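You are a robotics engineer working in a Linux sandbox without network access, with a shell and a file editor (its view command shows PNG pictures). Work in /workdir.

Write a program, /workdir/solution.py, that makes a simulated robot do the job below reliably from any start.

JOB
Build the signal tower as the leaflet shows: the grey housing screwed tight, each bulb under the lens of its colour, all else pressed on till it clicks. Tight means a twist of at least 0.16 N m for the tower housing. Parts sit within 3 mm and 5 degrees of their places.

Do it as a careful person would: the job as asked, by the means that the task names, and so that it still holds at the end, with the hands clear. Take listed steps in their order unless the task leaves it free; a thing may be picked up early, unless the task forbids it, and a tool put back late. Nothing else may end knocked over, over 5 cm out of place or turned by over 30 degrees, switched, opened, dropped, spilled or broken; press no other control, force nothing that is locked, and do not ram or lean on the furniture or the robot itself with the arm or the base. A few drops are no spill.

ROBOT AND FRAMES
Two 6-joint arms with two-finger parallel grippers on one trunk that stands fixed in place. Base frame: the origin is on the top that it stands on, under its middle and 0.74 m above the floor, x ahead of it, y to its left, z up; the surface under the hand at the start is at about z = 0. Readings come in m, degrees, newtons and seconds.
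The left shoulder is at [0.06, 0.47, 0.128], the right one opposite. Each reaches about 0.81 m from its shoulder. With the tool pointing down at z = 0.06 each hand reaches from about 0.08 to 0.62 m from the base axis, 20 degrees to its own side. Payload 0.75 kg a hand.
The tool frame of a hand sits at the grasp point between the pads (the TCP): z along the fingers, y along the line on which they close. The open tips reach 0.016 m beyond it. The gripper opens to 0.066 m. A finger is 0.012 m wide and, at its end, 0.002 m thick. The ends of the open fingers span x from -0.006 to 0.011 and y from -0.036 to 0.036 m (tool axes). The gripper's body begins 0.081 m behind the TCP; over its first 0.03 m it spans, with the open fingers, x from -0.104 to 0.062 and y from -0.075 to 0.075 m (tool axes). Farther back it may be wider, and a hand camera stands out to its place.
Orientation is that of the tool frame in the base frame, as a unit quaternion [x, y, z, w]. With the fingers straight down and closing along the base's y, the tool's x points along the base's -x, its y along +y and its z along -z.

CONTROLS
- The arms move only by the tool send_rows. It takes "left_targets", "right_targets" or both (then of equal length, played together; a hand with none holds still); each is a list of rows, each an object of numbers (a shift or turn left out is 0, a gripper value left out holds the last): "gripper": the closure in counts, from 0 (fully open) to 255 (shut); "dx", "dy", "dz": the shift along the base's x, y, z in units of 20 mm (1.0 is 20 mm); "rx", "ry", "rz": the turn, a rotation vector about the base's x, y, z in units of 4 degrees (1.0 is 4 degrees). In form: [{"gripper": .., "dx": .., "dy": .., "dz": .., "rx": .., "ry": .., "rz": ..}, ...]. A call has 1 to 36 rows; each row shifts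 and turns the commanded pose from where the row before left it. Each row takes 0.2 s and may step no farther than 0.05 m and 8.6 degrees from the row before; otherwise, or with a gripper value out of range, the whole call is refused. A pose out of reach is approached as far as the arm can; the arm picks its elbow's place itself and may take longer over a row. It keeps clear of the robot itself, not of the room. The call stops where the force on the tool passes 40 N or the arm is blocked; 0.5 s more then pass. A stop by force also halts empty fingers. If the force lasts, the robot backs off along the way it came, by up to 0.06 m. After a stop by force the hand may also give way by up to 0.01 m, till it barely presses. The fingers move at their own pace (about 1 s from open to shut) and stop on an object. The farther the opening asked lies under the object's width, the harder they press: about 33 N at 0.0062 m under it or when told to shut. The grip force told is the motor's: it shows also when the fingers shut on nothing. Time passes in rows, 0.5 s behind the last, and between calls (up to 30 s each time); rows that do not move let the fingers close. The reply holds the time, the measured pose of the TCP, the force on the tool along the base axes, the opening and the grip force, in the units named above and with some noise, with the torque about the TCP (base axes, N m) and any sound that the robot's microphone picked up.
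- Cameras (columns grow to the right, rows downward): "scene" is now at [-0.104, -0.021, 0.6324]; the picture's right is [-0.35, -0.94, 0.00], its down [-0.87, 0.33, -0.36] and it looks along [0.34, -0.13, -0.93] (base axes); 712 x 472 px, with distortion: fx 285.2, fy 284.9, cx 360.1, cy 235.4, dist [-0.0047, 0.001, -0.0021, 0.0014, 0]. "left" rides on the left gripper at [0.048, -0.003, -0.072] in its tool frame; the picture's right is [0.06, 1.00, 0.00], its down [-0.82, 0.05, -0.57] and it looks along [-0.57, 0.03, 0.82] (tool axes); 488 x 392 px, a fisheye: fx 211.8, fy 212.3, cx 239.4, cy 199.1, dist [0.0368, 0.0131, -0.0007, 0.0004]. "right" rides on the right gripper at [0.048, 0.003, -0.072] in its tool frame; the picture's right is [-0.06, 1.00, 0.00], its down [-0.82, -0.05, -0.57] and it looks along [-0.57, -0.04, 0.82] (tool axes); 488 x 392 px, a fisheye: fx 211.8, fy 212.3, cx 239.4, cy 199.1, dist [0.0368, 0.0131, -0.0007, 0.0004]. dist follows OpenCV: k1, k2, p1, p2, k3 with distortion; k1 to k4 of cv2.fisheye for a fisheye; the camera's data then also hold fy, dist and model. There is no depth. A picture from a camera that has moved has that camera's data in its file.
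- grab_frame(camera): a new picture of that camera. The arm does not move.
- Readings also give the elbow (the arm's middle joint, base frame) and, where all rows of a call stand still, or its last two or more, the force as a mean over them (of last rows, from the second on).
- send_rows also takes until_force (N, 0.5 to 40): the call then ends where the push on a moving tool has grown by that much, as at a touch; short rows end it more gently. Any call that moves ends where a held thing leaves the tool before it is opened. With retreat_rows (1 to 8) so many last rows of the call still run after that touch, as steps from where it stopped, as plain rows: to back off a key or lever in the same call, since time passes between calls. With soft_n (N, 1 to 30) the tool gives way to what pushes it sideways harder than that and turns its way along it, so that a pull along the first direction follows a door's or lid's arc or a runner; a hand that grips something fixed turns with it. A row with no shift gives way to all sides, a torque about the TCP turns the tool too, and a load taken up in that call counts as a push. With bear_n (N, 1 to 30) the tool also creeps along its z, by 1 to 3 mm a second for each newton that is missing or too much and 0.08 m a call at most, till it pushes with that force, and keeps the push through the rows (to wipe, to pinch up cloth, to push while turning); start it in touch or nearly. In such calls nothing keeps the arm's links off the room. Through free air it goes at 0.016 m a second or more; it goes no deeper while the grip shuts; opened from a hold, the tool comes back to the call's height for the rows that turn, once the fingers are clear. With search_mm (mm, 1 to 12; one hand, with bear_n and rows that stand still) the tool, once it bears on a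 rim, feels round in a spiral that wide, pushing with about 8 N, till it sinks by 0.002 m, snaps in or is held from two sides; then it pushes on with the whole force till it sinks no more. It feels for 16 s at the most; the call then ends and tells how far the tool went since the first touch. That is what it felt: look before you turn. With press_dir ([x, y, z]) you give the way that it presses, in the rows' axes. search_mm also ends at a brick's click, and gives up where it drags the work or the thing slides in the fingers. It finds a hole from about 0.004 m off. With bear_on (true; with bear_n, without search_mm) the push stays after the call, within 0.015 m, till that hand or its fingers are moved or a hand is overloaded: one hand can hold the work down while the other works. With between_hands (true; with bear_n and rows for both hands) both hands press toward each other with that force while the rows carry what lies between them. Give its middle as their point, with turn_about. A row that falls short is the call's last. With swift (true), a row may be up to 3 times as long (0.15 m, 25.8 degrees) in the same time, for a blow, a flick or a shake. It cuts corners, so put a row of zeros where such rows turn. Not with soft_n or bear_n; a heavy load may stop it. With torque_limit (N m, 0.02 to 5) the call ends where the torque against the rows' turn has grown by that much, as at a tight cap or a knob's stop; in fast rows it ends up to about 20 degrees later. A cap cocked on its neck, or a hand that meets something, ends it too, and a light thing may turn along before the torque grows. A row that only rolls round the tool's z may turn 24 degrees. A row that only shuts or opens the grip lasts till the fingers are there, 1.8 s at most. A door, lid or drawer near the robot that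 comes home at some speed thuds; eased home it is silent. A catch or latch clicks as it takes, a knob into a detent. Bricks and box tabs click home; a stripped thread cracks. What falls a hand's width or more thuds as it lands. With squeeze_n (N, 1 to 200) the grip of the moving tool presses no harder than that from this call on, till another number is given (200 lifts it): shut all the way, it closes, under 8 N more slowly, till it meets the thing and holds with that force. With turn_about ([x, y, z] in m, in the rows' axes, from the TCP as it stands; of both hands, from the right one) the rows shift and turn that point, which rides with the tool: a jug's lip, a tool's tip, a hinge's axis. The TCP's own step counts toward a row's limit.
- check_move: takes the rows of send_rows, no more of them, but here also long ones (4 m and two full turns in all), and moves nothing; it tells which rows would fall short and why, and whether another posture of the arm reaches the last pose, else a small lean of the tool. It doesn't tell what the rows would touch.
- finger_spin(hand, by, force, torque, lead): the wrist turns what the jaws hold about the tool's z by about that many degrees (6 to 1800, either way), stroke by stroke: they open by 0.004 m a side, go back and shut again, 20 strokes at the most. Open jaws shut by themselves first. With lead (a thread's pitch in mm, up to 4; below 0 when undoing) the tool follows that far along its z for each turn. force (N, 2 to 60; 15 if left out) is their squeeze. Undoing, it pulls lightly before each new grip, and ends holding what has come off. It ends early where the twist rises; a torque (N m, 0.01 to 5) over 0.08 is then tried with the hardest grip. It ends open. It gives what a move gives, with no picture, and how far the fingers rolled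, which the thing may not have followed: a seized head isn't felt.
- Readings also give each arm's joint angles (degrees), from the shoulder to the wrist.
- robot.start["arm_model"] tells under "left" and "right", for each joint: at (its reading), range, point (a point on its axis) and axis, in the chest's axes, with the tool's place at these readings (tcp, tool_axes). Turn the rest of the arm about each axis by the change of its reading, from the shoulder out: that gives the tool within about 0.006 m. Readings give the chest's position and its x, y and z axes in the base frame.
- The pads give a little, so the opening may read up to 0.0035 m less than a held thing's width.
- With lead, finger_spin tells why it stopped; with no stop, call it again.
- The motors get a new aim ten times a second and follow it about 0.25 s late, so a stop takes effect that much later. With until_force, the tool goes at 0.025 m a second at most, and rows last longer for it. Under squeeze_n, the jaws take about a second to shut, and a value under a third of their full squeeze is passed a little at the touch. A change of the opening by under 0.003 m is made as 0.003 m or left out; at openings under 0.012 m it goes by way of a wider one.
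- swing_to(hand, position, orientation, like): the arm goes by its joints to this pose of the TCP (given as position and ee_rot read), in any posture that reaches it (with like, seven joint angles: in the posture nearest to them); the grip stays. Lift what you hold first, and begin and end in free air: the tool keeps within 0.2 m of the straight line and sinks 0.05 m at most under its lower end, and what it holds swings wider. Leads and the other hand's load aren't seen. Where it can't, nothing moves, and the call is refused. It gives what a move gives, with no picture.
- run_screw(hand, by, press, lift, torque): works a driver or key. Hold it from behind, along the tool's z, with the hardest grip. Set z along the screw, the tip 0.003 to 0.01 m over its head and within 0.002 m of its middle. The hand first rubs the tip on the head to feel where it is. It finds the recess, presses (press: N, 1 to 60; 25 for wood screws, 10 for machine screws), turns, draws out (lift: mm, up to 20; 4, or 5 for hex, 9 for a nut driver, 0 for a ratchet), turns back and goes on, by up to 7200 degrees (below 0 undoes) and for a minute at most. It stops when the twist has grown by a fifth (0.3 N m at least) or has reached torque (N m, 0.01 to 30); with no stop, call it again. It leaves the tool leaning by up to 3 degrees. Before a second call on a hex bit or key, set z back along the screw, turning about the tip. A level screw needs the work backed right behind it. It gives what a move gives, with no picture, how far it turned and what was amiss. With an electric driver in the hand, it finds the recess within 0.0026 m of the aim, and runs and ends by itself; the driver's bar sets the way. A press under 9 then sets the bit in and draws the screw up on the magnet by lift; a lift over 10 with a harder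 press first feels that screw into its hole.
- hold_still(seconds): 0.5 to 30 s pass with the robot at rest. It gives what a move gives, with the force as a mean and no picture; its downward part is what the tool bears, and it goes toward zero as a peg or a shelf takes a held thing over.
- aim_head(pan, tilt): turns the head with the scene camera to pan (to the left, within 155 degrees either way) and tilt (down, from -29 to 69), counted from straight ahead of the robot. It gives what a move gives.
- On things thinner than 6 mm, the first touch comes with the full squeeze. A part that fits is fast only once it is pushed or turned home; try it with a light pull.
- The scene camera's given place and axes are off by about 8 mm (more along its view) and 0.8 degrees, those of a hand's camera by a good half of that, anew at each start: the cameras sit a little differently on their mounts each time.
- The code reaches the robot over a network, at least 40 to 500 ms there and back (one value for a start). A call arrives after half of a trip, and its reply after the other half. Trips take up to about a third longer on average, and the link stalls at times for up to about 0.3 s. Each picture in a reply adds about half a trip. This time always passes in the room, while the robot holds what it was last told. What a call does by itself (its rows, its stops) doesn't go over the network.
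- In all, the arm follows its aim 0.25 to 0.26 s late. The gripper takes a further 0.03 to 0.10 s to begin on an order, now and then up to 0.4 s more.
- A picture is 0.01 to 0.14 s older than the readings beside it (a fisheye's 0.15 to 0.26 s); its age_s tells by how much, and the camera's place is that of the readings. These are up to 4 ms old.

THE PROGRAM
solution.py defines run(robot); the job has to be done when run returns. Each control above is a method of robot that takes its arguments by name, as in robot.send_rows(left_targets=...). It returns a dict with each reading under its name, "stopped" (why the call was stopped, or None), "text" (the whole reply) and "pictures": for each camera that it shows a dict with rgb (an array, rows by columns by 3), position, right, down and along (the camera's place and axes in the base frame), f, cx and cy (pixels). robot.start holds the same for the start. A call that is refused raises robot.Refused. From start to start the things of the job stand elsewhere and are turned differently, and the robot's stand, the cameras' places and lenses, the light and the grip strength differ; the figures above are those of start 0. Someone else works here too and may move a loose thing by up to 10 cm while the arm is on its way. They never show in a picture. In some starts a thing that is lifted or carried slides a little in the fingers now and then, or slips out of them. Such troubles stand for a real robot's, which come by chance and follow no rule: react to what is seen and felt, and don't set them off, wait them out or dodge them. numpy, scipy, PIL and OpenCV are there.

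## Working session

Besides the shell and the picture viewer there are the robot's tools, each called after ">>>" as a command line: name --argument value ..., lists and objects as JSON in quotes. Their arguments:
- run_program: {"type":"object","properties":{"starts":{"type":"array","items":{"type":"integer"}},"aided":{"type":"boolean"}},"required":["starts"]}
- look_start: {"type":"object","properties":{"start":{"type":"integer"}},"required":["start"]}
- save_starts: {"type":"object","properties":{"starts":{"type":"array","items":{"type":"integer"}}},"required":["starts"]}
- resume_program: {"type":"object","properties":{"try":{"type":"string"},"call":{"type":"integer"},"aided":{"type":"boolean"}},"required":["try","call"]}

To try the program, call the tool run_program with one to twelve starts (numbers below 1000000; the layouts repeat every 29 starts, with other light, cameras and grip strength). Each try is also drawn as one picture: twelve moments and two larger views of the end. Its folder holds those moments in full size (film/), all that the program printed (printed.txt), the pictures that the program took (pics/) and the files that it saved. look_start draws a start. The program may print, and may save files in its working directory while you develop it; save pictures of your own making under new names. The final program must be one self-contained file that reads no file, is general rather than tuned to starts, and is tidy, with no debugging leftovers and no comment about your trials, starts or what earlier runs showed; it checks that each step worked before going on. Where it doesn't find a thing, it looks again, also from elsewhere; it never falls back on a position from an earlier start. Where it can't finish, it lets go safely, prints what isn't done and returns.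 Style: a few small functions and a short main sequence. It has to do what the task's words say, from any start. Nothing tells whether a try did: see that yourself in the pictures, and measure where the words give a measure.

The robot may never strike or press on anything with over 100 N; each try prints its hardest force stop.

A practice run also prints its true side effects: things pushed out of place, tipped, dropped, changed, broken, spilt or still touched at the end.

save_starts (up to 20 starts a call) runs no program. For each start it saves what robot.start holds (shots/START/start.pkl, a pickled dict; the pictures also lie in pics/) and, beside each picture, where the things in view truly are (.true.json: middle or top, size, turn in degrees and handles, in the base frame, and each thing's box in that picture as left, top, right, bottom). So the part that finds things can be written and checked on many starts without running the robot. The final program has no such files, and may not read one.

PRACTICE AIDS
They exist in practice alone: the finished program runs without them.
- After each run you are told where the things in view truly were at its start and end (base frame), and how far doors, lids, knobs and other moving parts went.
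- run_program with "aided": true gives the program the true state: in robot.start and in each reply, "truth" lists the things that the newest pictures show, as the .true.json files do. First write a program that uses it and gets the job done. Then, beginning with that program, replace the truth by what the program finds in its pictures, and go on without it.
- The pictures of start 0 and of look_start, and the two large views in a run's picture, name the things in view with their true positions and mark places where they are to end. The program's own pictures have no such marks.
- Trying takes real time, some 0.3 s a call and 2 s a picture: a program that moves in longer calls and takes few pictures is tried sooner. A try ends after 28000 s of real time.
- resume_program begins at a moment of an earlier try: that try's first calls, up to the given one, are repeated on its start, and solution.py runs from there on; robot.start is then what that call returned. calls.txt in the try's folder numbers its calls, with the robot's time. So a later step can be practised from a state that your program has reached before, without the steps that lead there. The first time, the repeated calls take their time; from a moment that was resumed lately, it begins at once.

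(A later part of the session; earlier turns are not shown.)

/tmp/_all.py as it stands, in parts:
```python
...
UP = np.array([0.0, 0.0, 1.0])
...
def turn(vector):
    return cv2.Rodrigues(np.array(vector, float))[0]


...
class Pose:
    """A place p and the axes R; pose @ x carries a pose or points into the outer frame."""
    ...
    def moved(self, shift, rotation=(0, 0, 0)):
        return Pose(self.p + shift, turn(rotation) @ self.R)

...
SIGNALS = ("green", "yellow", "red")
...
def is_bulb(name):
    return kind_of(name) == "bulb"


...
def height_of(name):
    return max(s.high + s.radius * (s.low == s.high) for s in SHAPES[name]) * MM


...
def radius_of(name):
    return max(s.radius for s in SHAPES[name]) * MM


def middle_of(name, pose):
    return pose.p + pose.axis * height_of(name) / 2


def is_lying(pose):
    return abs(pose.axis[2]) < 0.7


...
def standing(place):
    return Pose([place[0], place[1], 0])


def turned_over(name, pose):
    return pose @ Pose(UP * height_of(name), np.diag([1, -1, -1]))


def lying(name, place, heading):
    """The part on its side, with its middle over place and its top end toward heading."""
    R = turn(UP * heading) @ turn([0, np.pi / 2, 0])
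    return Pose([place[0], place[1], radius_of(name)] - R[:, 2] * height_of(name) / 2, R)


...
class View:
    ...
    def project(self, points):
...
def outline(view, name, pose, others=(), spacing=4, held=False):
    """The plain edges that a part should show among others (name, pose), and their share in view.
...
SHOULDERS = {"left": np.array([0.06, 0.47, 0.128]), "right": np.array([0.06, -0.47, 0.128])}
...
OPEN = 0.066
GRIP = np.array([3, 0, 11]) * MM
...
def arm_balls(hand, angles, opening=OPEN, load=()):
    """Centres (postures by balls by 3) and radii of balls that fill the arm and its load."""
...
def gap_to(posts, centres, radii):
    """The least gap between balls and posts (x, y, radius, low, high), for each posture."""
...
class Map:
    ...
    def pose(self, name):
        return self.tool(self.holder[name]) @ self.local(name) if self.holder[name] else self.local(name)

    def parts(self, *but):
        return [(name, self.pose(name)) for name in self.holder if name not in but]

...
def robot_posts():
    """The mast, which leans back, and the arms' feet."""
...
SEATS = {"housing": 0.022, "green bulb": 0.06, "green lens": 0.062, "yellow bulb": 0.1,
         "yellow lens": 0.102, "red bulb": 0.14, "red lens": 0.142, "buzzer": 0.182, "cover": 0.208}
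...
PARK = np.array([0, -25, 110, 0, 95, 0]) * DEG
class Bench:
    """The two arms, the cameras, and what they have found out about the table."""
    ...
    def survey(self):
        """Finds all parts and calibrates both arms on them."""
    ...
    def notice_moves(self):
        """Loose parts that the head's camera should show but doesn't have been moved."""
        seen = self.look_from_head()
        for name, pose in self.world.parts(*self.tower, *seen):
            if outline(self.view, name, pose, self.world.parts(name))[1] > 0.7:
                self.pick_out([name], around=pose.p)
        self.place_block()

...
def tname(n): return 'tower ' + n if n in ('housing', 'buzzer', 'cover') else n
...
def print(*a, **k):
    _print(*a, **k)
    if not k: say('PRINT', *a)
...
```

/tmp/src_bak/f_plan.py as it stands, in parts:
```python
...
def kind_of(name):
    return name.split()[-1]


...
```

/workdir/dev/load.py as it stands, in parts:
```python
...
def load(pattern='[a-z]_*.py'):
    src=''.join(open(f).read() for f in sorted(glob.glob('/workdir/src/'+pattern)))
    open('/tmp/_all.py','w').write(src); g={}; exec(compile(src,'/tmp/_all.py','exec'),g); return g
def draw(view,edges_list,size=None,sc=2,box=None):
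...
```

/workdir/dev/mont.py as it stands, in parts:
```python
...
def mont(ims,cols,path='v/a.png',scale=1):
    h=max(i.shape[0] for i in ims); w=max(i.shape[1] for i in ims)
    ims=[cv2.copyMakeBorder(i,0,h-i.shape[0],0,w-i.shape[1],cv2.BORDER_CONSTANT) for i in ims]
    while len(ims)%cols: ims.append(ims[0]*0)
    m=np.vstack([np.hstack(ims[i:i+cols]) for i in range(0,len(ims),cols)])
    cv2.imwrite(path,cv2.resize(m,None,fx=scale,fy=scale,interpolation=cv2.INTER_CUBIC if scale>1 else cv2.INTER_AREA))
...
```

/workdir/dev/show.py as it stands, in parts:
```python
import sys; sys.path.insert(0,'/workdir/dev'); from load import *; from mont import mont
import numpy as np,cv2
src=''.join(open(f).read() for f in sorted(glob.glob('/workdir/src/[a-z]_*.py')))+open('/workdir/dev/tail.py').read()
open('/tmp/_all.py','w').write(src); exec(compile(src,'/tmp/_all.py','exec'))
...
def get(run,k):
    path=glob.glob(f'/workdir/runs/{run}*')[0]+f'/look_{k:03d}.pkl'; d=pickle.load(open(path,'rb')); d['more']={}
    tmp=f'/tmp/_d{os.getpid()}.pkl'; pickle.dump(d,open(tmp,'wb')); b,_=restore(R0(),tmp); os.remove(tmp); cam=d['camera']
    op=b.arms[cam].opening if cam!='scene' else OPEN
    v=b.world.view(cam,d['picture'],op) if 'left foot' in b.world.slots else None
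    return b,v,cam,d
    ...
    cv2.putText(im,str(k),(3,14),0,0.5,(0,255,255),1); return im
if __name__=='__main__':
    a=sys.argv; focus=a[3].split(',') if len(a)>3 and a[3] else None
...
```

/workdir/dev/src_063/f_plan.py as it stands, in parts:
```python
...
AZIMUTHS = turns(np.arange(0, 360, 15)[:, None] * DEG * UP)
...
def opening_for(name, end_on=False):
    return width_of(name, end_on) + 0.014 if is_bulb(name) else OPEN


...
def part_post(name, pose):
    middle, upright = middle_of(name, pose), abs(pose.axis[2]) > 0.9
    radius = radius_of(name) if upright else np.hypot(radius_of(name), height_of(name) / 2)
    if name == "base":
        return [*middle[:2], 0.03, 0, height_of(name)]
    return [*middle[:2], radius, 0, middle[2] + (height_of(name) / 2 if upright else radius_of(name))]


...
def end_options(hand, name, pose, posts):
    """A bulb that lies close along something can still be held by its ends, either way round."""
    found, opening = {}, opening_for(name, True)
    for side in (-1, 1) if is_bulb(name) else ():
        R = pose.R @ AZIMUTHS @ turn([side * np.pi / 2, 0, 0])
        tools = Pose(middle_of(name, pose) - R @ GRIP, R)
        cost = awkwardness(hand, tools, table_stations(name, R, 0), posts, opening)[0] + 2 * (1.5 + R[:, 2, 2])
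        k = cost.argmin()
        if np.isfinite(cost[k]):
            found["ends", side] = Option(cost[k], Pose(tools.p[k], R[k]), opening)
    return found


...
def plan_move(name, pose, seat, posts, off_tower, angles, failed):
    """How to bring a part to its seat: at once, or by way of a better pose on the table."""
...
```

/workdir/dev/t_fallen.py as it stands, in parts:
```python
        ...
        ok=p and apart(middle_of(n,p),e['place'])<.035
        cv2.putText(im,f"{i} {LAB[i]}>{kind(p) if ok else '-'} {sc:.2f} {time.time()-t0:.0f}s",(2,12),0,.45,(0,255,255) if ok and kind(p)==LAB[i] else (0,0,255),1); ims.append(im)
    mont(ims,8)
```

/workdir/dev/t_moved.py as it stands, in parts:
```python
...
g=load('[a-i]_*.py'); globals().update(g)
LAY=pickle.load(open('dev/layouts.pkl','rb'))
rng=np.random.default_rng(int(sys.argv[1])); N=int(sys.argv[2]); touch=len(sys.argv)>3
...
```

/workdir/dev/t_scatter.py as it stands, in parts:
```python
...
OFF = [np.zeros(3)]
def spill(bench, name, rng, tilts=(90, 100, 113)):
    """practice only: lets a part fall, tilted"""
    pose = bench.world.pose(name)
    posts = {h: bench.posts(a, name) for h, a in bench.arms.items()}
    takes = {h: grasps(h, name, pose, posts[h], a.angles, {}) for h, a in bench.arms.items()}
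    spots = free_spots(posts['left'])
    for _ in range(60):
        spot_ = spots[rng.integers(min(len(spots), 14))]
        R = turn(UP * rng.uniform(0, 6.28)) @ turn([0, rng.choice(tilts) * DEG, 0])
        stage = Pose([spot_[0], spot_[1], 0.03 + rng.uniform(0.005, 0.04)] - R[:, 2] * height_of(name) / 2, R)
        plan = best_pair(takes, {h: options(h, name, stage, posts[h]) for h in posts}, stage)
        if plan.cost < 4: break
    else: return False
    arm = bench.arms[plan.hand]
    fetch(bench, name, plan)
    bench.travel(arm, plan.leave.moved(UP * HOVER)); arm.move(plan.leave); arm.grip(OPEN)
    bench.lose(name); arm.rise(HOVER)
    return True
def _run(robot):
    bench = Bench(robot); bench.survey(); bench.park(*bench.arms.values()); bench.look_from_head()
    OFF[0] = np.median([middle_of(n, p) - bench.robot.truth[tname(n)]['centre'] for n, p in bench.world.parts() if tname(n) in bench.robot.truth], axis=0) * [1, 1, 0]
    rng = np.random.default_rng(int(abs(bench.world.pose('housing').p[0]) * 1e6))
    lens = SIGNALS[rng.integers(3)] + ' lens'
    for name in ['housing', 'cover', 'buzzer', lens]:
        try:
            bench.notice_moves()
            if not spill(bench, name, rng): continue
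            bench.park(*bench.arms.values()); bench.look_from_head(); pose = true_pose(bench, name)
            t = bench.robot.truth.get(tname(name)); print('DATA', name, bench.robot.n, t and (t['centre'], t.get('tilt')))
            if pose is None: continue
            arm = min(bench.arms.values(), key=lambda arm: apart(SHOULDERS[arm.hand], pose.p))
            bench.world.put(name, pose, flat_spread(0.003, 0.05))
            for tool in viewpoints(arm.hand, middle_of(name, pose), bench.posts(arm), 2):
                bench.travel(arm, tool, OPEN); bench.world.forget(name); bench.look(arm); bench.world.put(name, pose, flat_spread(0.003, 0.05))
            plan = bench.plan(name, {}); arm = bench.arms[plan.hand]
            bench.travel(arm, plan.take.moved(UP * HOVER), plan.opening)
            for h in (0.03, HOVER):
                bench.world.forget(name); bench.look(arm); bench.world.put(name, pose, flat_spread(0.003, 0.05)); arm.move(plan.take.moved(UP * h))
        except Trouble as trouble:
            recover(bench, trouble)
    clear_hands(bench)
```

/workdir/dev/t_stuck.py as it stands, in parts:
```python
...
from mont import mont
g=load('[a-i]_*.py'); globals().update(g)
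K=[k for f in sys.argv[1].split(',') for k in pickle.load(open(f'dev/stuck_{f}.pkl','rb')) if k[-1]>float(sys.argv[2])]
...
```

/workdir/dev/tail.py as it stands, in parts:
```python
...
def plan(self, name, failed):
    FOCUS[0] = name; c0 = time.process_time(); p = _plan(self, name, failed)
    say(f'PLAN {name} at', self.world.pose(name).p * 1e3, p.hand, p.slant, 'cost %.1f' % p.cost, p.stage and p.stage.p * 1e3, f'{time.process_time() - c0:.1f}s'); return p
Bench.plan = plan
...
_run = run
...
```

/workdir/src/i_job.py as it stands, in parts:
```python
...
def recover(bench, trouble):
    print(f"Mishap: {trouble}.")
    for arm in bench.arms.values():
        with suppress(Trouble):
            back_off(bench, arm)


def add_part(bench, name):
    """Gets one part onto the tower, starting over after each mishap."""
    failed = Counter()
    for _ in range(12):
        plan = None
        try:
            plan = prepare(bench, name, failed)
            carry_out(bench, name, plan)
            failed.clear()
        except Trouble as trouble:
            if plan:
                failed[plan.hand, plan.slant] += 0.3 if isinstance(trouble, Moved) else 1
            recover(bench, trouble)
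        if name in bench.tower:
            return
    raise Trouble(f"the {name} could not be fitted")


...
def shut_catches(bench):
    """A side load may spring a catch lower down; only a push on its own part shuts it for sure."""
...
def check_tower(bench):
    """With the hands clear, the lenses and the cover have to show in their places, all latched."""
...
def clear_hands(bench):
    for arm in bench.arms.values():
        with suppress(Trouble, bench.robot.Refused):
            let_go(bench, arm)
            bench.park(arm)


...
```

```bash
cd /workdir && python3 - <<'E'
import sys; sys.path.insert(0,'dev'); from sub import sub
sub('src/f_plan.py',
('if is_bulb(name) else OPEN','if is_bulb(name) or end_on else OPEN'),
('''    """A bulb that lies close along something can still be held by its ends, either way round."""
    found, opening = {}, opening_for(name, True)
    for side in (-1, 1) if is_bulb(name) else ():
        R = pose.R @ AZIMUTHS @ turn([side * np.pi / 2, 0, 0])
        tools = Pose(middle_of(name, pose) - R @ GRIP, R)
''','''    """A part that lies close along something can still be held by the rims of its ends, either way round."""
    found, opening = {}, opening_for(name, True)
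    for side in (-1, 1) if is_lying(pose) else ():
        R = pose.R @ AZIMUTHS @ turn([side * np.pi / 2, 0, 0])
        tools = Pose(middle_of(name, pose) - R @ (GRIP + UP * (radius_of(name) - 0.008)), R)
'''))
E
cat > dev/t_roll.py <<'E'
# a big part falls, lies or stands upside down, rolls till it meets something: is there a chain of moves to the seat?
import sys; sys.path.insert(0,'dev'); from load import *
import numpy as np,time,os
g=load('[a-i]_*.py'); globals().update(g)
LAY=pickle.load(open('dev/layouts.pkl','rb'))
def surface(n,p):
    a=np.arange(16)*np.pi/8; return p@np.array([[.025*np.cos(x),.025*np.sin(x),z] for x in a for z in np.linspace(0,height_of(n)-.004,4)])
def cases(rng):
  while True:
    s=rng.integers(29); P,fixed=LAY[s]; P={n:Pose(*v) for n,v in P.items()}
    n=rng.choice([n for n in SEATS if n in P and not is_bulb(n)]); tower=['base']
    for m in SEATS:
        if m==n: break
        P[m]=Pose([*P['base'].p[:2],SEATS[m]]); tower.append(m)
    tags=['fixed']*len(fixed)+[a for a in P if a!=n]
    real=np.array(fixed+[part_post(a,p) for a,p in P.items() if a!=n]); real[tags.index('base'),2]=.035
    def gaps(p): return np.array([gap_to(q[None],surface(n,p)[None],0)[0] for q in real])
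    c=P[n].p+(P['base'].p-P[n].p)*rng.choice([0,rng.random()])+rng.normal(size=3)*.03; h=rng.uniform(0,2*np.pi)
    flip=rng.random()<(.9 if n=='cover' else .25); p=turned_over(n,standing(c)) if flip else lying(n,c,h)
    if gaps(p).min()<.001: continue
    for _ in range(0 if flip else rng.integers(70)):
        q=p.moved(.004*np.array([-np.sin(h),np.cos(h),0]))
        if gap_to(real,surface(n,q)[None],0)[0]<.001: break
        p=q
    c=middle_of(n,p); P[n]=p; G=gaps(p)
    if c[0]>.6 or abs(c[1])>.6 or c[0]<-.1: continue
    k=G.argmin(); tag=tags[k]
    if tag=='fixed': tag='robot' if k<len(robot_posts()) else 'block' if real[k,2]<.012 else 'leaflet'
    if tag in tower: tag='tower'
    yield s,n,P,fixed,tower,(kind_of(tag) if G.min()<.012 else 'free'),flip
def posts_for(hand,fixed,P,*but):
    o='left' if hand=='right' else 'right'; C,R=arm_balls(o,PARK)
    return np.array(fixed+[part_post(a,p) for a,p in P.items() if a not in but]+[[x,y,r,z-r,z+r] for (x,y,z),r in zip(C[0],R)])
def chain_of(n,P,fixed,tower):
    P=dict(P); out=[]
    for _ in range(7):
        pl=plan_move(n,P[n],Pose([*P['base'].p[:2],SEATS[n]]),{h:posts_for(h,fixed,P,n) for h in SHOULDERS},{h:posts_for(h,fixed,P,n,*tower) for h in SHOULDERS},{h:PARK for h in SHOULDERS},{})
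        if pl.hand is None: return out+['STUCK']
        out.append(f"{pl.hand[0]}{pl.slant if not isinstance(pl.slant,tuple) else 'E'}:{pl.cost:.0f}")
        if not pl.stage: return out
        P[n]=pl.stage
    return out+['LOOP']
if __name__=='__main__':
    from collections import Counter
    T=Counter(); keep=[]
    for (s,n,P,fixed,tower,tag,flip),_ in zip(cases(np.random.default_rng(int(sys.argv[1]))),range(int(sys.argv[2]))):
        t0=time.time(); o=chain_of(n,P,fixed,tower); bad=o[-1] in('STUCK','LOOP'); T[len(o) if not bad else o[-1]]+=1
        if bad or len(sys.argv)>3: print(s,n,'U' if flip else 'S',tag,np.round(middle_of(n,P[n])[:2],2),*o,f'{time.time()-t0:.0f}s',flush=True)
        if bad: keep.append((s,n,{a:(p.p,p.R) for a,p in P.items()},fixed,tower,tag))
    print(T); pickle.dump(keep,open(f'dev/roll_{sys.argv[1]}.pkl','wb'))
E
(timeout 500 python3 dev/t_roll.py 1 30 v > /tmp/r1.txt &  timeout 500 python3 dev/t_roll.py 2 60 > /tmp/r2.txt; wait); cat /tmp/r1.txt /tmp/r2.txt
```

```text
13 red lens S free [0.41 0.06] r58:3 0s
18 red lens S free [ 0.17 -0.15] r-45:1 0s
28 housing S free [ 0.3  -0.06] r-45:3 l0:0 0s
21 cover U free [ 0.35 -0.27] r128:4 r-45:1 1s
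15 yellow lens U lens [0.22 0.04] r128:4 l52:1 1s
13 red lens S free [ 0.43 -0.18] r-45:1 0s
1 housing U free [ 0.32 -0.38] r128:19 r-45:3 r0:0 2s
19 green lens S tower [0.29 0.04] l-58:4 1s
20 yellow lens U free [0.08 0.17] r128:4 r58:1 1s
22 buzzer U free [0.27 0.09] l128:4 r-45:1 1s
10 red lens S free [0.34 0.09] l-110:3 r58:1 0s
12 cover S free [ 0.22 -0.03] r-110:3 l-45:1 0s
7 housing S free [ 0.24 -0.1 ] r-58:3 r0:0 0s
12 yellow lens S lens [0.27 0.21] l70:3 l58:1 0s
10 housing S lens [ 0.45 -0.07] rE:20 r-45:3 r0:0 2s
22 housing U free [0.13 0.08] r128:20 r-45:3 l0:0 2s
2 yellow lens S free [0.16 0.2 ] l-90:3 r-45:1 0s
26 housing U robot [ 0.16 -0.36] r-128:20 r-58:3 l0:0 2s
4 yellow lens S free [0.33 0.03] r58:3 0s
9 yellow lens S free [0.3  0.24] l-45:3 0s
20 green lens S free [ 0.38 -0.08] r58:1 0s
20 red lens U free [ 0.29 -0.2 ] l128:4 l-45:1 1s
22 yellow lens S free [0.3  0.44] l58:2 0s
17 green lens S cover [ 0.32 -0.2 ] r-45:4 0s
15 cover S robot [ 0.06 -0.04] rE:5 r-45:1 1s
4 buzzer U block [0.18 0.23] l128:4 r-45:1 1s
21 green lens S cover [ 0.31 -0.26] r58:4 1s
11 cover U free [ 0.37 -0.16] l128:4 r-45:1 1s
3 buzzer S free [0.42 0.42] l-58:1 0s
19 green lens S free [ 0.31 -0.46] r90:3 r-58:1 0s
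Counter({2: 15, 1: 11, 3: 4})
Counter({2: 38, 1: 13, 3: 9})
```

```bash
cd /workdir && sed -i 's/for _ in range(12):\n        plan = None/XX/' src/i_job.py && python3 - <<'E'
import sys; sys.path.insert(0,'dev'); from sub import sub
sub('src/i_job.py',('''    for _ in range(12):
        plan = None''','''    for _ in range(20):
        plan = None'''))
s=open('dev/t_scatter.py').read()
s=s[s.index('def spill'):s.index('def _run')]
s+='''def _run(robot):
    bench = Bench(robot); bench.survey()
    rng = np.random.default_rng(int(abs(bench.world.pose('housing').p[0]) * 1e6))
    lens = SIGNALS[rng.integers(3)] + ' lens'
    try:
        for name in SEATS:
            if name in ('housing', 'cover', 'buzzer', lens):
                try:
                    bench.notice_moves(); print('SPILL', name, name in bench.world.holder and spill(bench, name, rng), bench.robot.n)
                except Trouble as trouble: recover(bench, trouble)
            add_part(bench, name); shut_catches(bench)
        check_tower(bench); print('The signal tower is built.')
    except Trouble as e: print('Not finished', e)
    clear_hands(bench)
'''
open('dev/t_spill.py','w').write('\n'+s)
sub('dev/tail.py',("self.world.pose(name).p * 1e3, p.hand, p.slant, 'cost %.1f' % p.cost, p.stage and p.stage.p * 1e3,","self.world.pose(name).p * 1e3, 'axis', self.world.pose(name).axis, p.hand, p.slant, 'cost %.1f' % p.cost, p.stage and (p.stage.p * 1e3, p.stage.axis),"))
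E
./mk.sh dev/tail.py dev/t_spill.py; awk 'length>120' src/*.py
```

```text
2218 solution.py
```

>>> run_program --starts '[2176,2177,2178,2179,2180,2181]' --aided true

```text
start 2176: the program ran to its end; ended at 1279 s after 688 calls; force stops 0; side effects: none; picture: runs/065_start2176/film.png
truly, at the start (base frame, m): tower housing middle [0.307, -0.358, 0.023], turned 57.0 degrees; green bulb middle [0.379, 0.028, 0.008], turned -168.0 degrees; green lens middle [0.347, -0.272, 0.023], turned -76.0 degrees; yellow bulb middle [0.403, 0.08, 0.008], turned 3.0 degrees; yellow lens middle [0.156, 0.113, 0.023], turned 47.0 degrees; red bulb middle [0.367, -0.038, 0.008], turned -122.0 degrees; red lens middle [0.402, -0.134, 0.023], turned 13.0 degrees; tower buzzer middle [0.189, 0.35, 0.016], turned 162.0 degrees; tower cover middle [0.295, -0.125, 0.009], turned -71.0 degrees; bulb block middle [0.29, 0.215, 0.008], turned -90.0 degrees
truly, at the end (base frame, m): tower housing middle [0.27, 0.0, 0.045], turned 121.0 degrees; green lens middle [0.27, 0.0, 0.085], turned -46.0 degrees; yellow lens middle [0.27, 0.0, 0.125], turned 18.0 degrees; red lens middle [0.27, 0.0, 0.165], turned 29.0 degrees; tower buzzer middle [0.27, 0.0, 0.198], turned -123.0 degrees; tower cover middle [0.239, -0.139, 0.025], turned 60.0 degrees; bulb block middle [0.29, 0.215, 0.008], turned -90.0 degrees
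SPILL housing True 36
SPILL yellow lens True 208
SPILL buzzer True 313
SPILL cover True 362
Mishap: the cover lies another way round.
Mishap: the cover is not where it was.
Mishap: the cover is not in the fingers as it should be.
Mishap: the cover is not where it was.
Mishap: the cover is not in the fingers as it should be.
Mishap: the cover lies another way round.
Mishap: the cover is not where it was.
Mishap: the cover is not in the fingers as it should be.
Mishap: the cover is not where it was.
Mishap: the cover is nowhere to be seen.
Mishap: the cover is not in the fingers as it should be.
Mishap: the cover is nowhere to be seen.
Mishap: the cover is nowhere to be seen.
Mishap: the cover is not where it was.
Mishap: the cover is nowhere to be seen.
Mishap: the cover is not where it was.
Mishap: the cover is nowhere to be seen.
Mishap: the cover is nowhere to be seen.
Mishap: the cover is nowhere to be seen.
Not finished the cover could not be fitted

start 2177: the program ran to its end; ended at 1148 s after 644 calls; force stops 0; side effects: none; picture: runs/065_start2177/film.png
truly, at the start (base frame, m): tower housing middle [0.2, 0.197, 0.023], turned -178.0 degrees; green bulb middle [0.269, 0.294, 0.008], turned -45.0 degrees; green lens middle [0.221, -0.01, 0.023], turned 41.0 degrees; yellow bulb middle [0.26, 0.141, 0.008], turned 92.0 degrees; yellow lens middle [0.129, 0.185, 0.023], turned -169.0 degrees; red bulb middle [0.254, 0.404, 0.008], turned 30.0 degrees; red lens middle [0.15, -0.132, 0.023], turned -150.0 degrees; tower buzzer middle [0.234, 0.506, 0.016], turned 170.0 degrees; tower cover middle [0.248, -0.191, 0.009], turned 136.0 degrees; signal tower leaflet middle [0.477, 0.22, 0.133], turned -87.0 degrees; bulb block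 middle [0.14, 0.315, 0.008], turned -90.0 degrees
truly, at the end (base frame, m): tower housing middle [0.12, 0.1, 0.045], turned -116.0 degrees; green lens middle [0.12, 0.1, 0.085], turned 41.0 degrees; yellow lens middle [0.12, 0.1, 0.125], turned -157.0 degrees; red lens middle [0.12, 0.1, 0.165], turned -152.0 degrees; tower buzzer middle [0.12, 0.1, 0.198], turned 25.0 degrees; tower cover middle [0.184, -0.102, 0.025], turned -89.0 degrees; bulb block middle [0.14, 0.315, 0.008], turned -90.0 degrees; signal tower leaflet middle [0.477, 0.22, 0.133], turned -87.0 degrees
SPILL housing True 37
SPILL yellow lens True 239
SPILL buzzer True 366
Mishap: the buzzer lies another way round.
SPILL cover True 439
Mishap: the cover lies another way round.
Mishap: the cover lies another way round.
Mishap: the cover lies another way round.
Mishap: the cover is not where it was.
Mishap: the cover is not where it was.
Mishap: the cover is not where it was.
Mishap: the cover does not snap in.
Mishap: the cover lies another way round.
Mishap: the cover is not where it was.
Mishap: the cover is not where it was.
Mishap: the cover lies another way round.
Mishap: the cover is not where it was.
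Mishap: the cover lies another way round.
Mishap: the cover is not where it was.
Mishap: the cover lies another way round.
Mishap: the cover is not where it was.
Mishap: the cover lies another way round.
Mishap: the cover is not where it was.
Mishap: the cover lies another way round.
Not finished the cover could not be fitted

start 2178: the program ran to its end; ended at 881 s after 464 calls; force stops 0; side effects: none; picture: runs/065_start2178/film.png
truly, at the start (base frame, m): tower housing middle [0.443, 0.108, 0.023], turned 104.0 degrees; green bulb middle [0.331, 0.041, 0.008], turned -110.0 degrees; green lens middle [0.355, -0.159, 0.023], turned -66.0 degrees; yellow bulb middle [0.406, 0.012, 0.008], turned -29.0 degrees; yellow lens middle [0.377, -0.06, 0.023], turned 67.0 degrees; red bulb middle [0.227, 0.358, 0.008], turned 130.0 degrees; red lens middle [0.24, -0.104, 0.023], turned -122.0 degrees; tower buzzer middle [0.412, 0.243, 0.016], turned -103.0 degrees; tower cover middle [0.097, -0.195, 0.009], turned -91.0 degrees; bulb block middle [0.29, 0.215, 0.008], turned -90.0 degrees; signal tower leaflet middle [0.641, -0.021, 0.133], turned -85.0 degrees
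truly, at the end (base frame, m): tower housing middle [0.27, 0.0, 0.045], turned -8.0 degrees; green lens middle [0.27, 0.0, 0.085], turned -51.0 degrees; yellow lens middle [0.27, 0.0, 0.125], turned 12.0 degrees; red lens middle [0.27, 0.0, 0.165], turned -92.0 degrees; tower buzzer middle [0.27, 0.0, 0.198], turned 145.0 degrees; tower cover middle [0.27, 0.0, 0.217], turned -84.0 degrees; bulb block middle [0.29, 0.215, 0.008], turned -90.0 degrees
SPILL housing True 38
SPILL yellow lens True 193
SPILL buzzer True 295
SPILL cover True 370
Mishap: the cover is not where it was.
Mishap: the cover is not where it was.
Mishap: the cover is not where it was.
Mishap: the cover lies another way round.
Mishap: the cover is not where it was.
Mishap: the cover lies another way round.
Mishap: the cover is not where it was.
Mishap: the cover lies another way round.
The signal tower is built.

start 2179: the program ran to its end; ended at 1221 s after 335 calls; force stops 0; side effects: none; picture: runs/065_start2179/film.png
truly, at the start (base frame, m): tower housing middle [0.405, 0.102, 0.023], turned -154.0 degrees; green bulb middle [0.109, 0.046, 0.008], turned -139.0 degrees; green lens middle [0.368, 0.018, 0.023], turned -99.0 degrees; yellow bulb middle [0.086, 0.177, 0.008], turned -127.0 degrees; yellow lens middle [0.329, 0.247, 0.023], turned -51.0 degrees; red bulb middle [0.136, 0.027, 0.008], turned 17.0 degrees; red lens middle [0.254, 0.137, 0.023], turned 59.0 degrees; tower buzzer middle [0.146, 0.274, 0.016], turned -166.0 degrees; tower cover middle [0.202, -0.238, 0.009], turned 51.0 degrees; bulb block middle [0.24, 0.265, 0.008], turned -90.0 degrees; signal tower leaflet middle [0.592, 0.074, 0.133], turned -94.0 degrees
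truly, at the end (base frame, m): tower housing middle [0.371, -0.289, 0.03], turned 66.0 degrees; green bulb middle [0.109, 0.046, 0.008], turned -139.0 degrees; green lens middle [0.368, 0.018, 0.023], turned -99.0 degrees; yellow bulb middle [0.086, 0.177, 0.008], turned -127.0 degrees; yellow lens middle [0.329, 0.247, 0.023], turned -51.0 degrees; red bulb middle [0.136, 0.027, 0.008], turned 17.0 degrees; red lens middle [0.254, 0.137, 0.023], turned 59.0 degrees; tower buzzer middle [0.146, 0.274, 0.016], turned -166.0 degrees; tower cover middle [0.202, -0.238, 0.009], turned 51.0 degrees; bulb block middle [0.24, 0.265, 0.008], turned -90.0 degrees
SPILL housing True 38
Mishap: the housing lies another way round.
Mishap: the housing is not where it was.
Mishap: the housing lies another way round.
Mishap: the housing is not where it was.
Mishap: the housing lies another way round.
Mishap: the housing is not where it was.
Mishap: the housing is not where it was.
Mishap: the housing is not where it was.
Mishap: the housing is not where it was.
Mishap: the housing is nowhere to be seen.
Mishap: the housing is nowhere to be seen.
Mishap: the housing is nowhere to be seen.
Mishap: the housing is nowhere to be seen.
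Mishap: the housing is nowhere to be seen.
Mishap: the housing is nowhere to be seen.
Mishap: the housing is nowhere to be seen.
Mishap: the housing is nowhere to be seen.
Mishap: the housing is nowhere to be seen.
Mishap: the housing is not where it was.
Mishap: the housing is not where it was.
Not finished the housing could not be fitted

start 2180: the program ran to its end; ended at 770 s after 462 calls; force stops 1, the hardest at 44 N; side effects: none; picture: runs/065_start2180/film.png
truly, at the start (base frame, m): tower housing middle [0.3, -0.199, 0.023], turned -157.0 degrees; green bulb middle [0.22, 0.166, 0.008], turned -87.0 degrees; green lens middle [0.197, -0.038, 0.023], turned -10.0 degrees; yellow bulb middle [0.292, 0.186, 0.008], turned -42.0 degrees; yellow lens middle [0.381, 0.153, 0.023], turned 144.0 degrees; red bulb middle [0.206, 0.455, 0.008], turned -133.0 degrees; red lens middle [0.357, -0.01, 0.023], turned -177.0 degrees; tower buzzer middle [0.062, 0.187, 0.016], turned 82.0 degrees; tower cover middle [0.121, -0.173, 0.009], turned 3.0 degrees; signal tower leaflet middle [0.538, -0.039, 0.133], turned -87.0 degrees; bulb block middle [0.19, 0.315, 0.008], turned -90.0 degrees
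truly, at the end (base frame, m): tower housing middle [0.17, 0.1, 0.045], turned 143.0 degrees; green lens middle [0.17, 0.1, 0.085], turned -10.0 degrees; yellow lens middle [0.17, 0.1, 0.125], turned 99.0 degrees; red lens middle [0.17, 0.1, 0.165], turned -96.0 degrees; tower buzzer middle [0.17, 0.1, 0.198], turned -52.0 degrees; tower cover middle [0.17, 0.1, 0.217], turned 80.0 degrees; bulb block middle [0.19, 0.315, 0.008], turned -90.0 degrees
SPILL housing True 39
SPILL red lens True 260
SPILL buzzer True 309
Mishap: the buzzer lies another way round.
A catch is open: pressing the green lens again.
SPILL cover True 404
Mishap: the cover lies another way round.
Mishap: the cover is not where it was.
Mishap: the cover lies another way round.
A catch is open: pressing the green lens again.
The signal tower is built.

start 2181: the program ran to its end; ended at 1069 s after 623 calls; force stops 0; side effects: none; picture: runs/065_start2181/film.png
truly, at the start (base frame, m): tower housing middle [0.286, -0.056, 0.023], turned -164.0 degrees; green bulb middle [0.294, 0.264, 0.008], turned 63.0 degrees; green lens middle [0.304, -0.202, 0.023], turned 140.0 degrees; yellow bulb middle [0.274, 0.011, 0.008], turned -72.0 degrees; yellow lens middle [0.122, 0.116, 0.023], turned 96.0 degrees; red bulb middle [0.361, 0.227, 0.008], turned -152.0 degrees; red lens middle [0.416, 0.053, 0.023], turned 21.0 degrees; tower buzzer middle [0.335, 0.164, 0.016], turned 25.0 degrees; tower cover middle [0.14, 0.004, 0.009], turned 5.0 degrees; signal tower leaflet middle [0.588, 0.202, 0.133], turned -94.0 degrees; bulb block middle [0.24, 0.365, 0.008], turned -90.0 degrees
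truly, at the end (base frame, m): tower housing middle [0.22, 0.15, 0.045], turned -50.0 degrees; green lens middle [0.22, 0.15, 0.085], turned 109.0 degrees; yellow lens middle [0.22, 0.15, 0.125], turned 96.0 degrees; red lens middle [0.22, 0.15, 0.165], turned 94.0 degrees; tower buzzer middle [0.22, 0.15, 0.198], turned 157.0 degrees; tower cover middle [0.22, 0.15, 0.217], turned -157.0 degrees; bulb block middle [0.24, 0.365, 0.008], turned -90.0 degrees; signal tower leaflet middle [0.588, 0.202, 0.133], turned -94.0 degrees
SPILL housing True 39
Mishap: the housing lies another way round.
Mishap: the housing lies another way round.
Mishap: the housing lies another way round.
Mishap: the green lens is not where it was.
SPILL red lens True 291
SPILL buzzer True 338
SPILL cover True 406
Mishap: the cover lies another way round.
Mishap: the cover lies another way round.
Mishap: the cover is not where it was.
Mishap: the cover lies another way round.
Mishap: the cover does not snap in.
A catch is open: pressing the green lens again.
A catch is open: pressing the yellow lens again.
The signal tower is built.
```

```bash
cd /workdir && awk '/SPILL cover/{f=1} f' runs/065_start2176/out.txt | grep "PRINT\|LOOK\|PLAN" | sed -E 's/ (gl|yl|rl|bas|hou|buz|fin|gb|yb|rb):[0-9.]+(\[[^]]*\]tilt [0-9./-]+)?//g' | cut -c1-190 | head -48;  awk '/SPILL hou/{f=1} f' runs/065_start2179/out.txt | grep "PRINT\|LOOK\|PLAN" | sed -E 's/ (gl|yl|rl|bas|cov|buz|fin|gb|yb|rb):[0-9.]+(\[[^]]*\]tilt [0-9./-]+)?//g' | cut -c1-190 | head -36
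```

```text
PRINT SPILL cover True 362
  #364 LOOK scene 0.2s
  #365 LOOK scene 0.2s cov:1.00
PLAN cover at [112.7  58.9  -0. ] axis [0. 0. 1.] left -30 cost 0.7 None 0.1s
  #367 LOOK left 0.2s
PRINT Mishap: the cover lies another way round.
  #369 LOOK scene 0.2s cov:1.00[ 0.7 -2.1 -0.7]tilt 180.0/180.0
PLAN cover at [111.7  57.9  16.6] axis [ 0.  0. -1.] left 128 cost 3.9 (array([ 232.8, -135.8,   25. ]), array([ 0.9, -0.5,  0. ])) 0.6s
  #371 LOOK left 0.1s cov:0.91[ 0.  -2.4 -0.7]tilt 180.0/180.0
  #373 LOOK left 0.1s cov:0.92[-0.8 -2.5 -0.7]tilt 180.0/180.0
  #378 LOOK left 0.1s cov:0.77[-0.2 -2.3 -0.7]tilt 180.0/180.0
  #381 LOOK left 0.5s cov:0.86[ 0.4 -2.3 -0.3]tilt 178.8/180.0 | held cov [ 4.1  0.1 11.2] sl 127.1 y -0.2 slip 0.4
  #383 LOOK left 0.6s cov:0.80[-0.4 -2.3 -0.9]tilt 89.1/90.0 | held cov [ 4.3  0.1 10.9] sl 126.7 y -0.2 slip 0.3
  #388 LOOK left 0.6s cov:0.81[-0.5 -2.7 -1. ]tilt 90.1/92.0 | held cov [ 4.4  0.1 10.8] sl 126.6 y -0.2 slip 0.2
  #394 LOOK left 0.1s cov:0.99[-0.7 -1.5 -0. ]tilt 90.0/90.0
  #395 LOOK scene 0.1s
PLAN cover at [ 231.1 -136.4   25. ] axis [ 0.9 -0.5  0. ] right -45 cost 0.9 None 0.0s
  #399 LOOK right 0.1s
PRINT Mishap: the cover is not where it was.
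  #402 LOOK scene 0.2s
  #404 LOOK scene 0.2s
  #406 LOOK scene 0.1s
  #408 LOOK scene 0.2s cov:0.74[248.3 343.5   0. ]tilt 90.0/90.0
PLAN cover at [485.  212.4  25. ] axis [ 0.3 -1.   0. ] left ('ends', 1) cost 9.1 (array([140. , 208.3,  25. ]), array([-0., -1.,  0.])) 1.7s
  #410 LOOK left 0.1s cov:0.52[256.3 346.   -0. ]tilt 90.0/90.0
  #415 LOOK left 0.1s cov:0.56[256.2 345.1  -0. ]tilt 90.0/90.0
  #420 LOOK left 0.1s cov:0.58[256.1 344.8  -0. ]tilt 90.0/90.0
PRINT Mishap: the cover is not in the fingers as it should be.
  #424 LOOK scene 0.2s
  #425 LOOK scene 0.2s cov:0.67[ 8.4 -6.8  0. ]tilt 90.0/90.0
PLAN cover at [ 240.2 -141.7   25. ] axis [ 0.9 -0.5  0. ] right -52 cost 1.0 None 0.0s
  #427 LOOK right 0.1s
PRINT Mishap: the cover is not where it was.
  #430 LOOK scene 0.2s
  #432 LOOK scene 0.2s
  #434 LOOK scene 0.2s cov:0.78[249.4 345.5   0. ]tilt 90.0/90.0
PLAN cover at [486.4 214.6  25. ] axis [ 0.2 -1.   0. ] left ('ends', -1) cost 9.5 (array([147.2, 204.2,  25. ]), array([-0.9, -0.5,  0. ])) 1.6s
  #436 LOOK left 0.1s cov:0.54[248.4 348.7   0. ]tilt 90.0/90.0
  #438 LOOK left 0.1s
  #443 LOOK left 0.1s cov:0.52[248.5 349.    0. ]tilt 90.0/90.0
PRINT Mishap: the cover is not in the fingers as it should be.
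  #447 LOOK scene 0.2s
  #449 LOOK scene 0.1s
  #451 LOOK scene 0.2s cov:0.71[248.9 330.4 -16.7]tilt 0.0/90.0
PLAN cover at [487.9 191.4  -0. ] axis [0. 0. 1.] left -30 cost 4.9 None 0.2s
  #453 LOOK left 0.1s
PRINT Mishap: the cover lies another way round.
  #455 LOOK scene 0.2s
PRINT SPILL housing True 38
  #40 LOOK scene 0.1s
  #41 LOOK scene 0.1s hou:0.67
PLAN housing at [ 357.  -266.1   25. ] axis [ 0.8 -0.6  0. ] right -45 cost 2.8 (array([280., -80.,   0.]), array([0., 0., 1.])) 0.0s
  #43 LOOK right 0.1s
PRINT Mishap: the housing lies another way round.
  #45 LOOK scene 0.1s
PLAN housing at [ 356.  -268.2   25. ] axis [ 0.8 -0.6  0. ] right -52 cost 2.7 (array([280., -80.,   0.]), array([0., 0., 1.])) 0.0s
  #47 LOOK right 0.1s
PRINT Mishap: the housing is not where it was.
  #50 LOOK scene 0.1s
  #51 LOOK scene 0.1s hou:0.67[ 4.2  8.1 -5. ]tilt 90.0/130.0
PLAN housing at [ 356.9 -267.8   25. ] axis [ 0.8 -0.6  0. ] right -58 cost 2.8 (array([280., -80.,   0.]), array([0., 0., 1.])) 0.0s
  #53 LOOK right 0.1s
PRINT Mishap: the housing lies another way round.
  #55 LOOK scene 0.2s
PLAN housing at [ 356.6 -267.8   25. ] axis [ 0.8 -0.6  0. ] right -45 cost 3.0 (array([280., -80.,   0.]), array([0., 0., 1.])) 0.0s
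  #57 LOOK right 0.1s
PRINT Mishap: the housing is not where it was.
  #60 LOOK scene 0.1s
  #61 LOOK scene 0.1s hou:0.67[ 4.6  7.8 -5. ]tilt 90.0/130.0
PLAN housing at [ 357.2 -268.1   25. ] axis [ 0.8 -0.6  0. ] right 45 cost 3.0 (array([280., -80.,   0.]), array([0., 0., 1.])) 0.0s
  #63 LOOK right 0.1s
PRINT Mishap: the housing lies another way round.
  #65 LOOK scene 0.1s hou:0.51[ 5.3  0.2 -5. ]tilt 90.0/130.0
PLAN housing at [ 381.9 -310.6   25. ] axis [-0.2  1.   0. ] right -52 cost 3.2 (array([280., -80.,   0.]), array([0., 0., 1.])) 0.0s
  #67 LOOK right 0.1s
PRINT Mishap: the housing is not where it was.
  #70 LOOK scene 0.1s
  #71 LOOK scene 0.2s hou:0.67[ 4.4  8.6 -5. ]tilt 90.0/130.0
PLAN housing at [ 357.1 -267.2   25. ] axis [ 0.8 -0.6  0. ] right -58 cost 3.1 (array([280., -80.,   0.]), array([0., 0., 1.])) 0.0s
  #73 LOOK right 0.1s
PRINT Mishap: the housing is not where it was.
  #76 LOOK scene 0.1s
  #78 LOOK scene 0.1s
  #80 LOOK scene 0.1s
```

```bash
cd /workdir && cat > dev/v_true.py <<'E'
# crops round the true place of a part: v_true.py name run:k,k run:k
import sys; A=sys.argv; sys.argv=['x']; sys.path.insert(0,'/workdir/dev')
from show import *
n=A[1]; ims=[]
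for spec in A[2:]:
    run,ks=spec.split(':')
    for k in eval('['+ks+']'):
        b,v,cam,d=get(run,k); w=b.world; t=d['truth'].get(tname(n)); c=np.array(t['centre']) if t else middle_of(n,w.pose(n))
        u=v.project(c); r=.055*v.focal[0]/np.linalg.norm(c-v.pose.p)
        E=[outline(v,n,w.pose(n),w.parts(n))[0]] if n in w.holder else []
        im=draw(v,E,sc=130/r,box=(u[0]-r,u[1]-r,u[0]+r,u[1]+r)); cv2.putText(im,f"{run[-4:]} {k} {t and t.get('tilt')}",(2,12),0,.45,(0,255,255)); ims.append(im)
mont(ims,5)
E
python3 dev/v_true.py cover 065_start2176:394,395,399,402,427; cp v/a.png v/b.png; python3 dev/v_true.py housing 065_start2179:41,43,47,53,63; python3 -c "
import cv2,numpy as np; a,b=cv2.imread('v/b.png'),cv2.imread('v/a.png'); w=min(a.shape[1],b.shape[1]); cv2.imwrite('v/a.png',np.vstack([a[:,:w],b[:,:w]]))"
```

```text
(no output)
```

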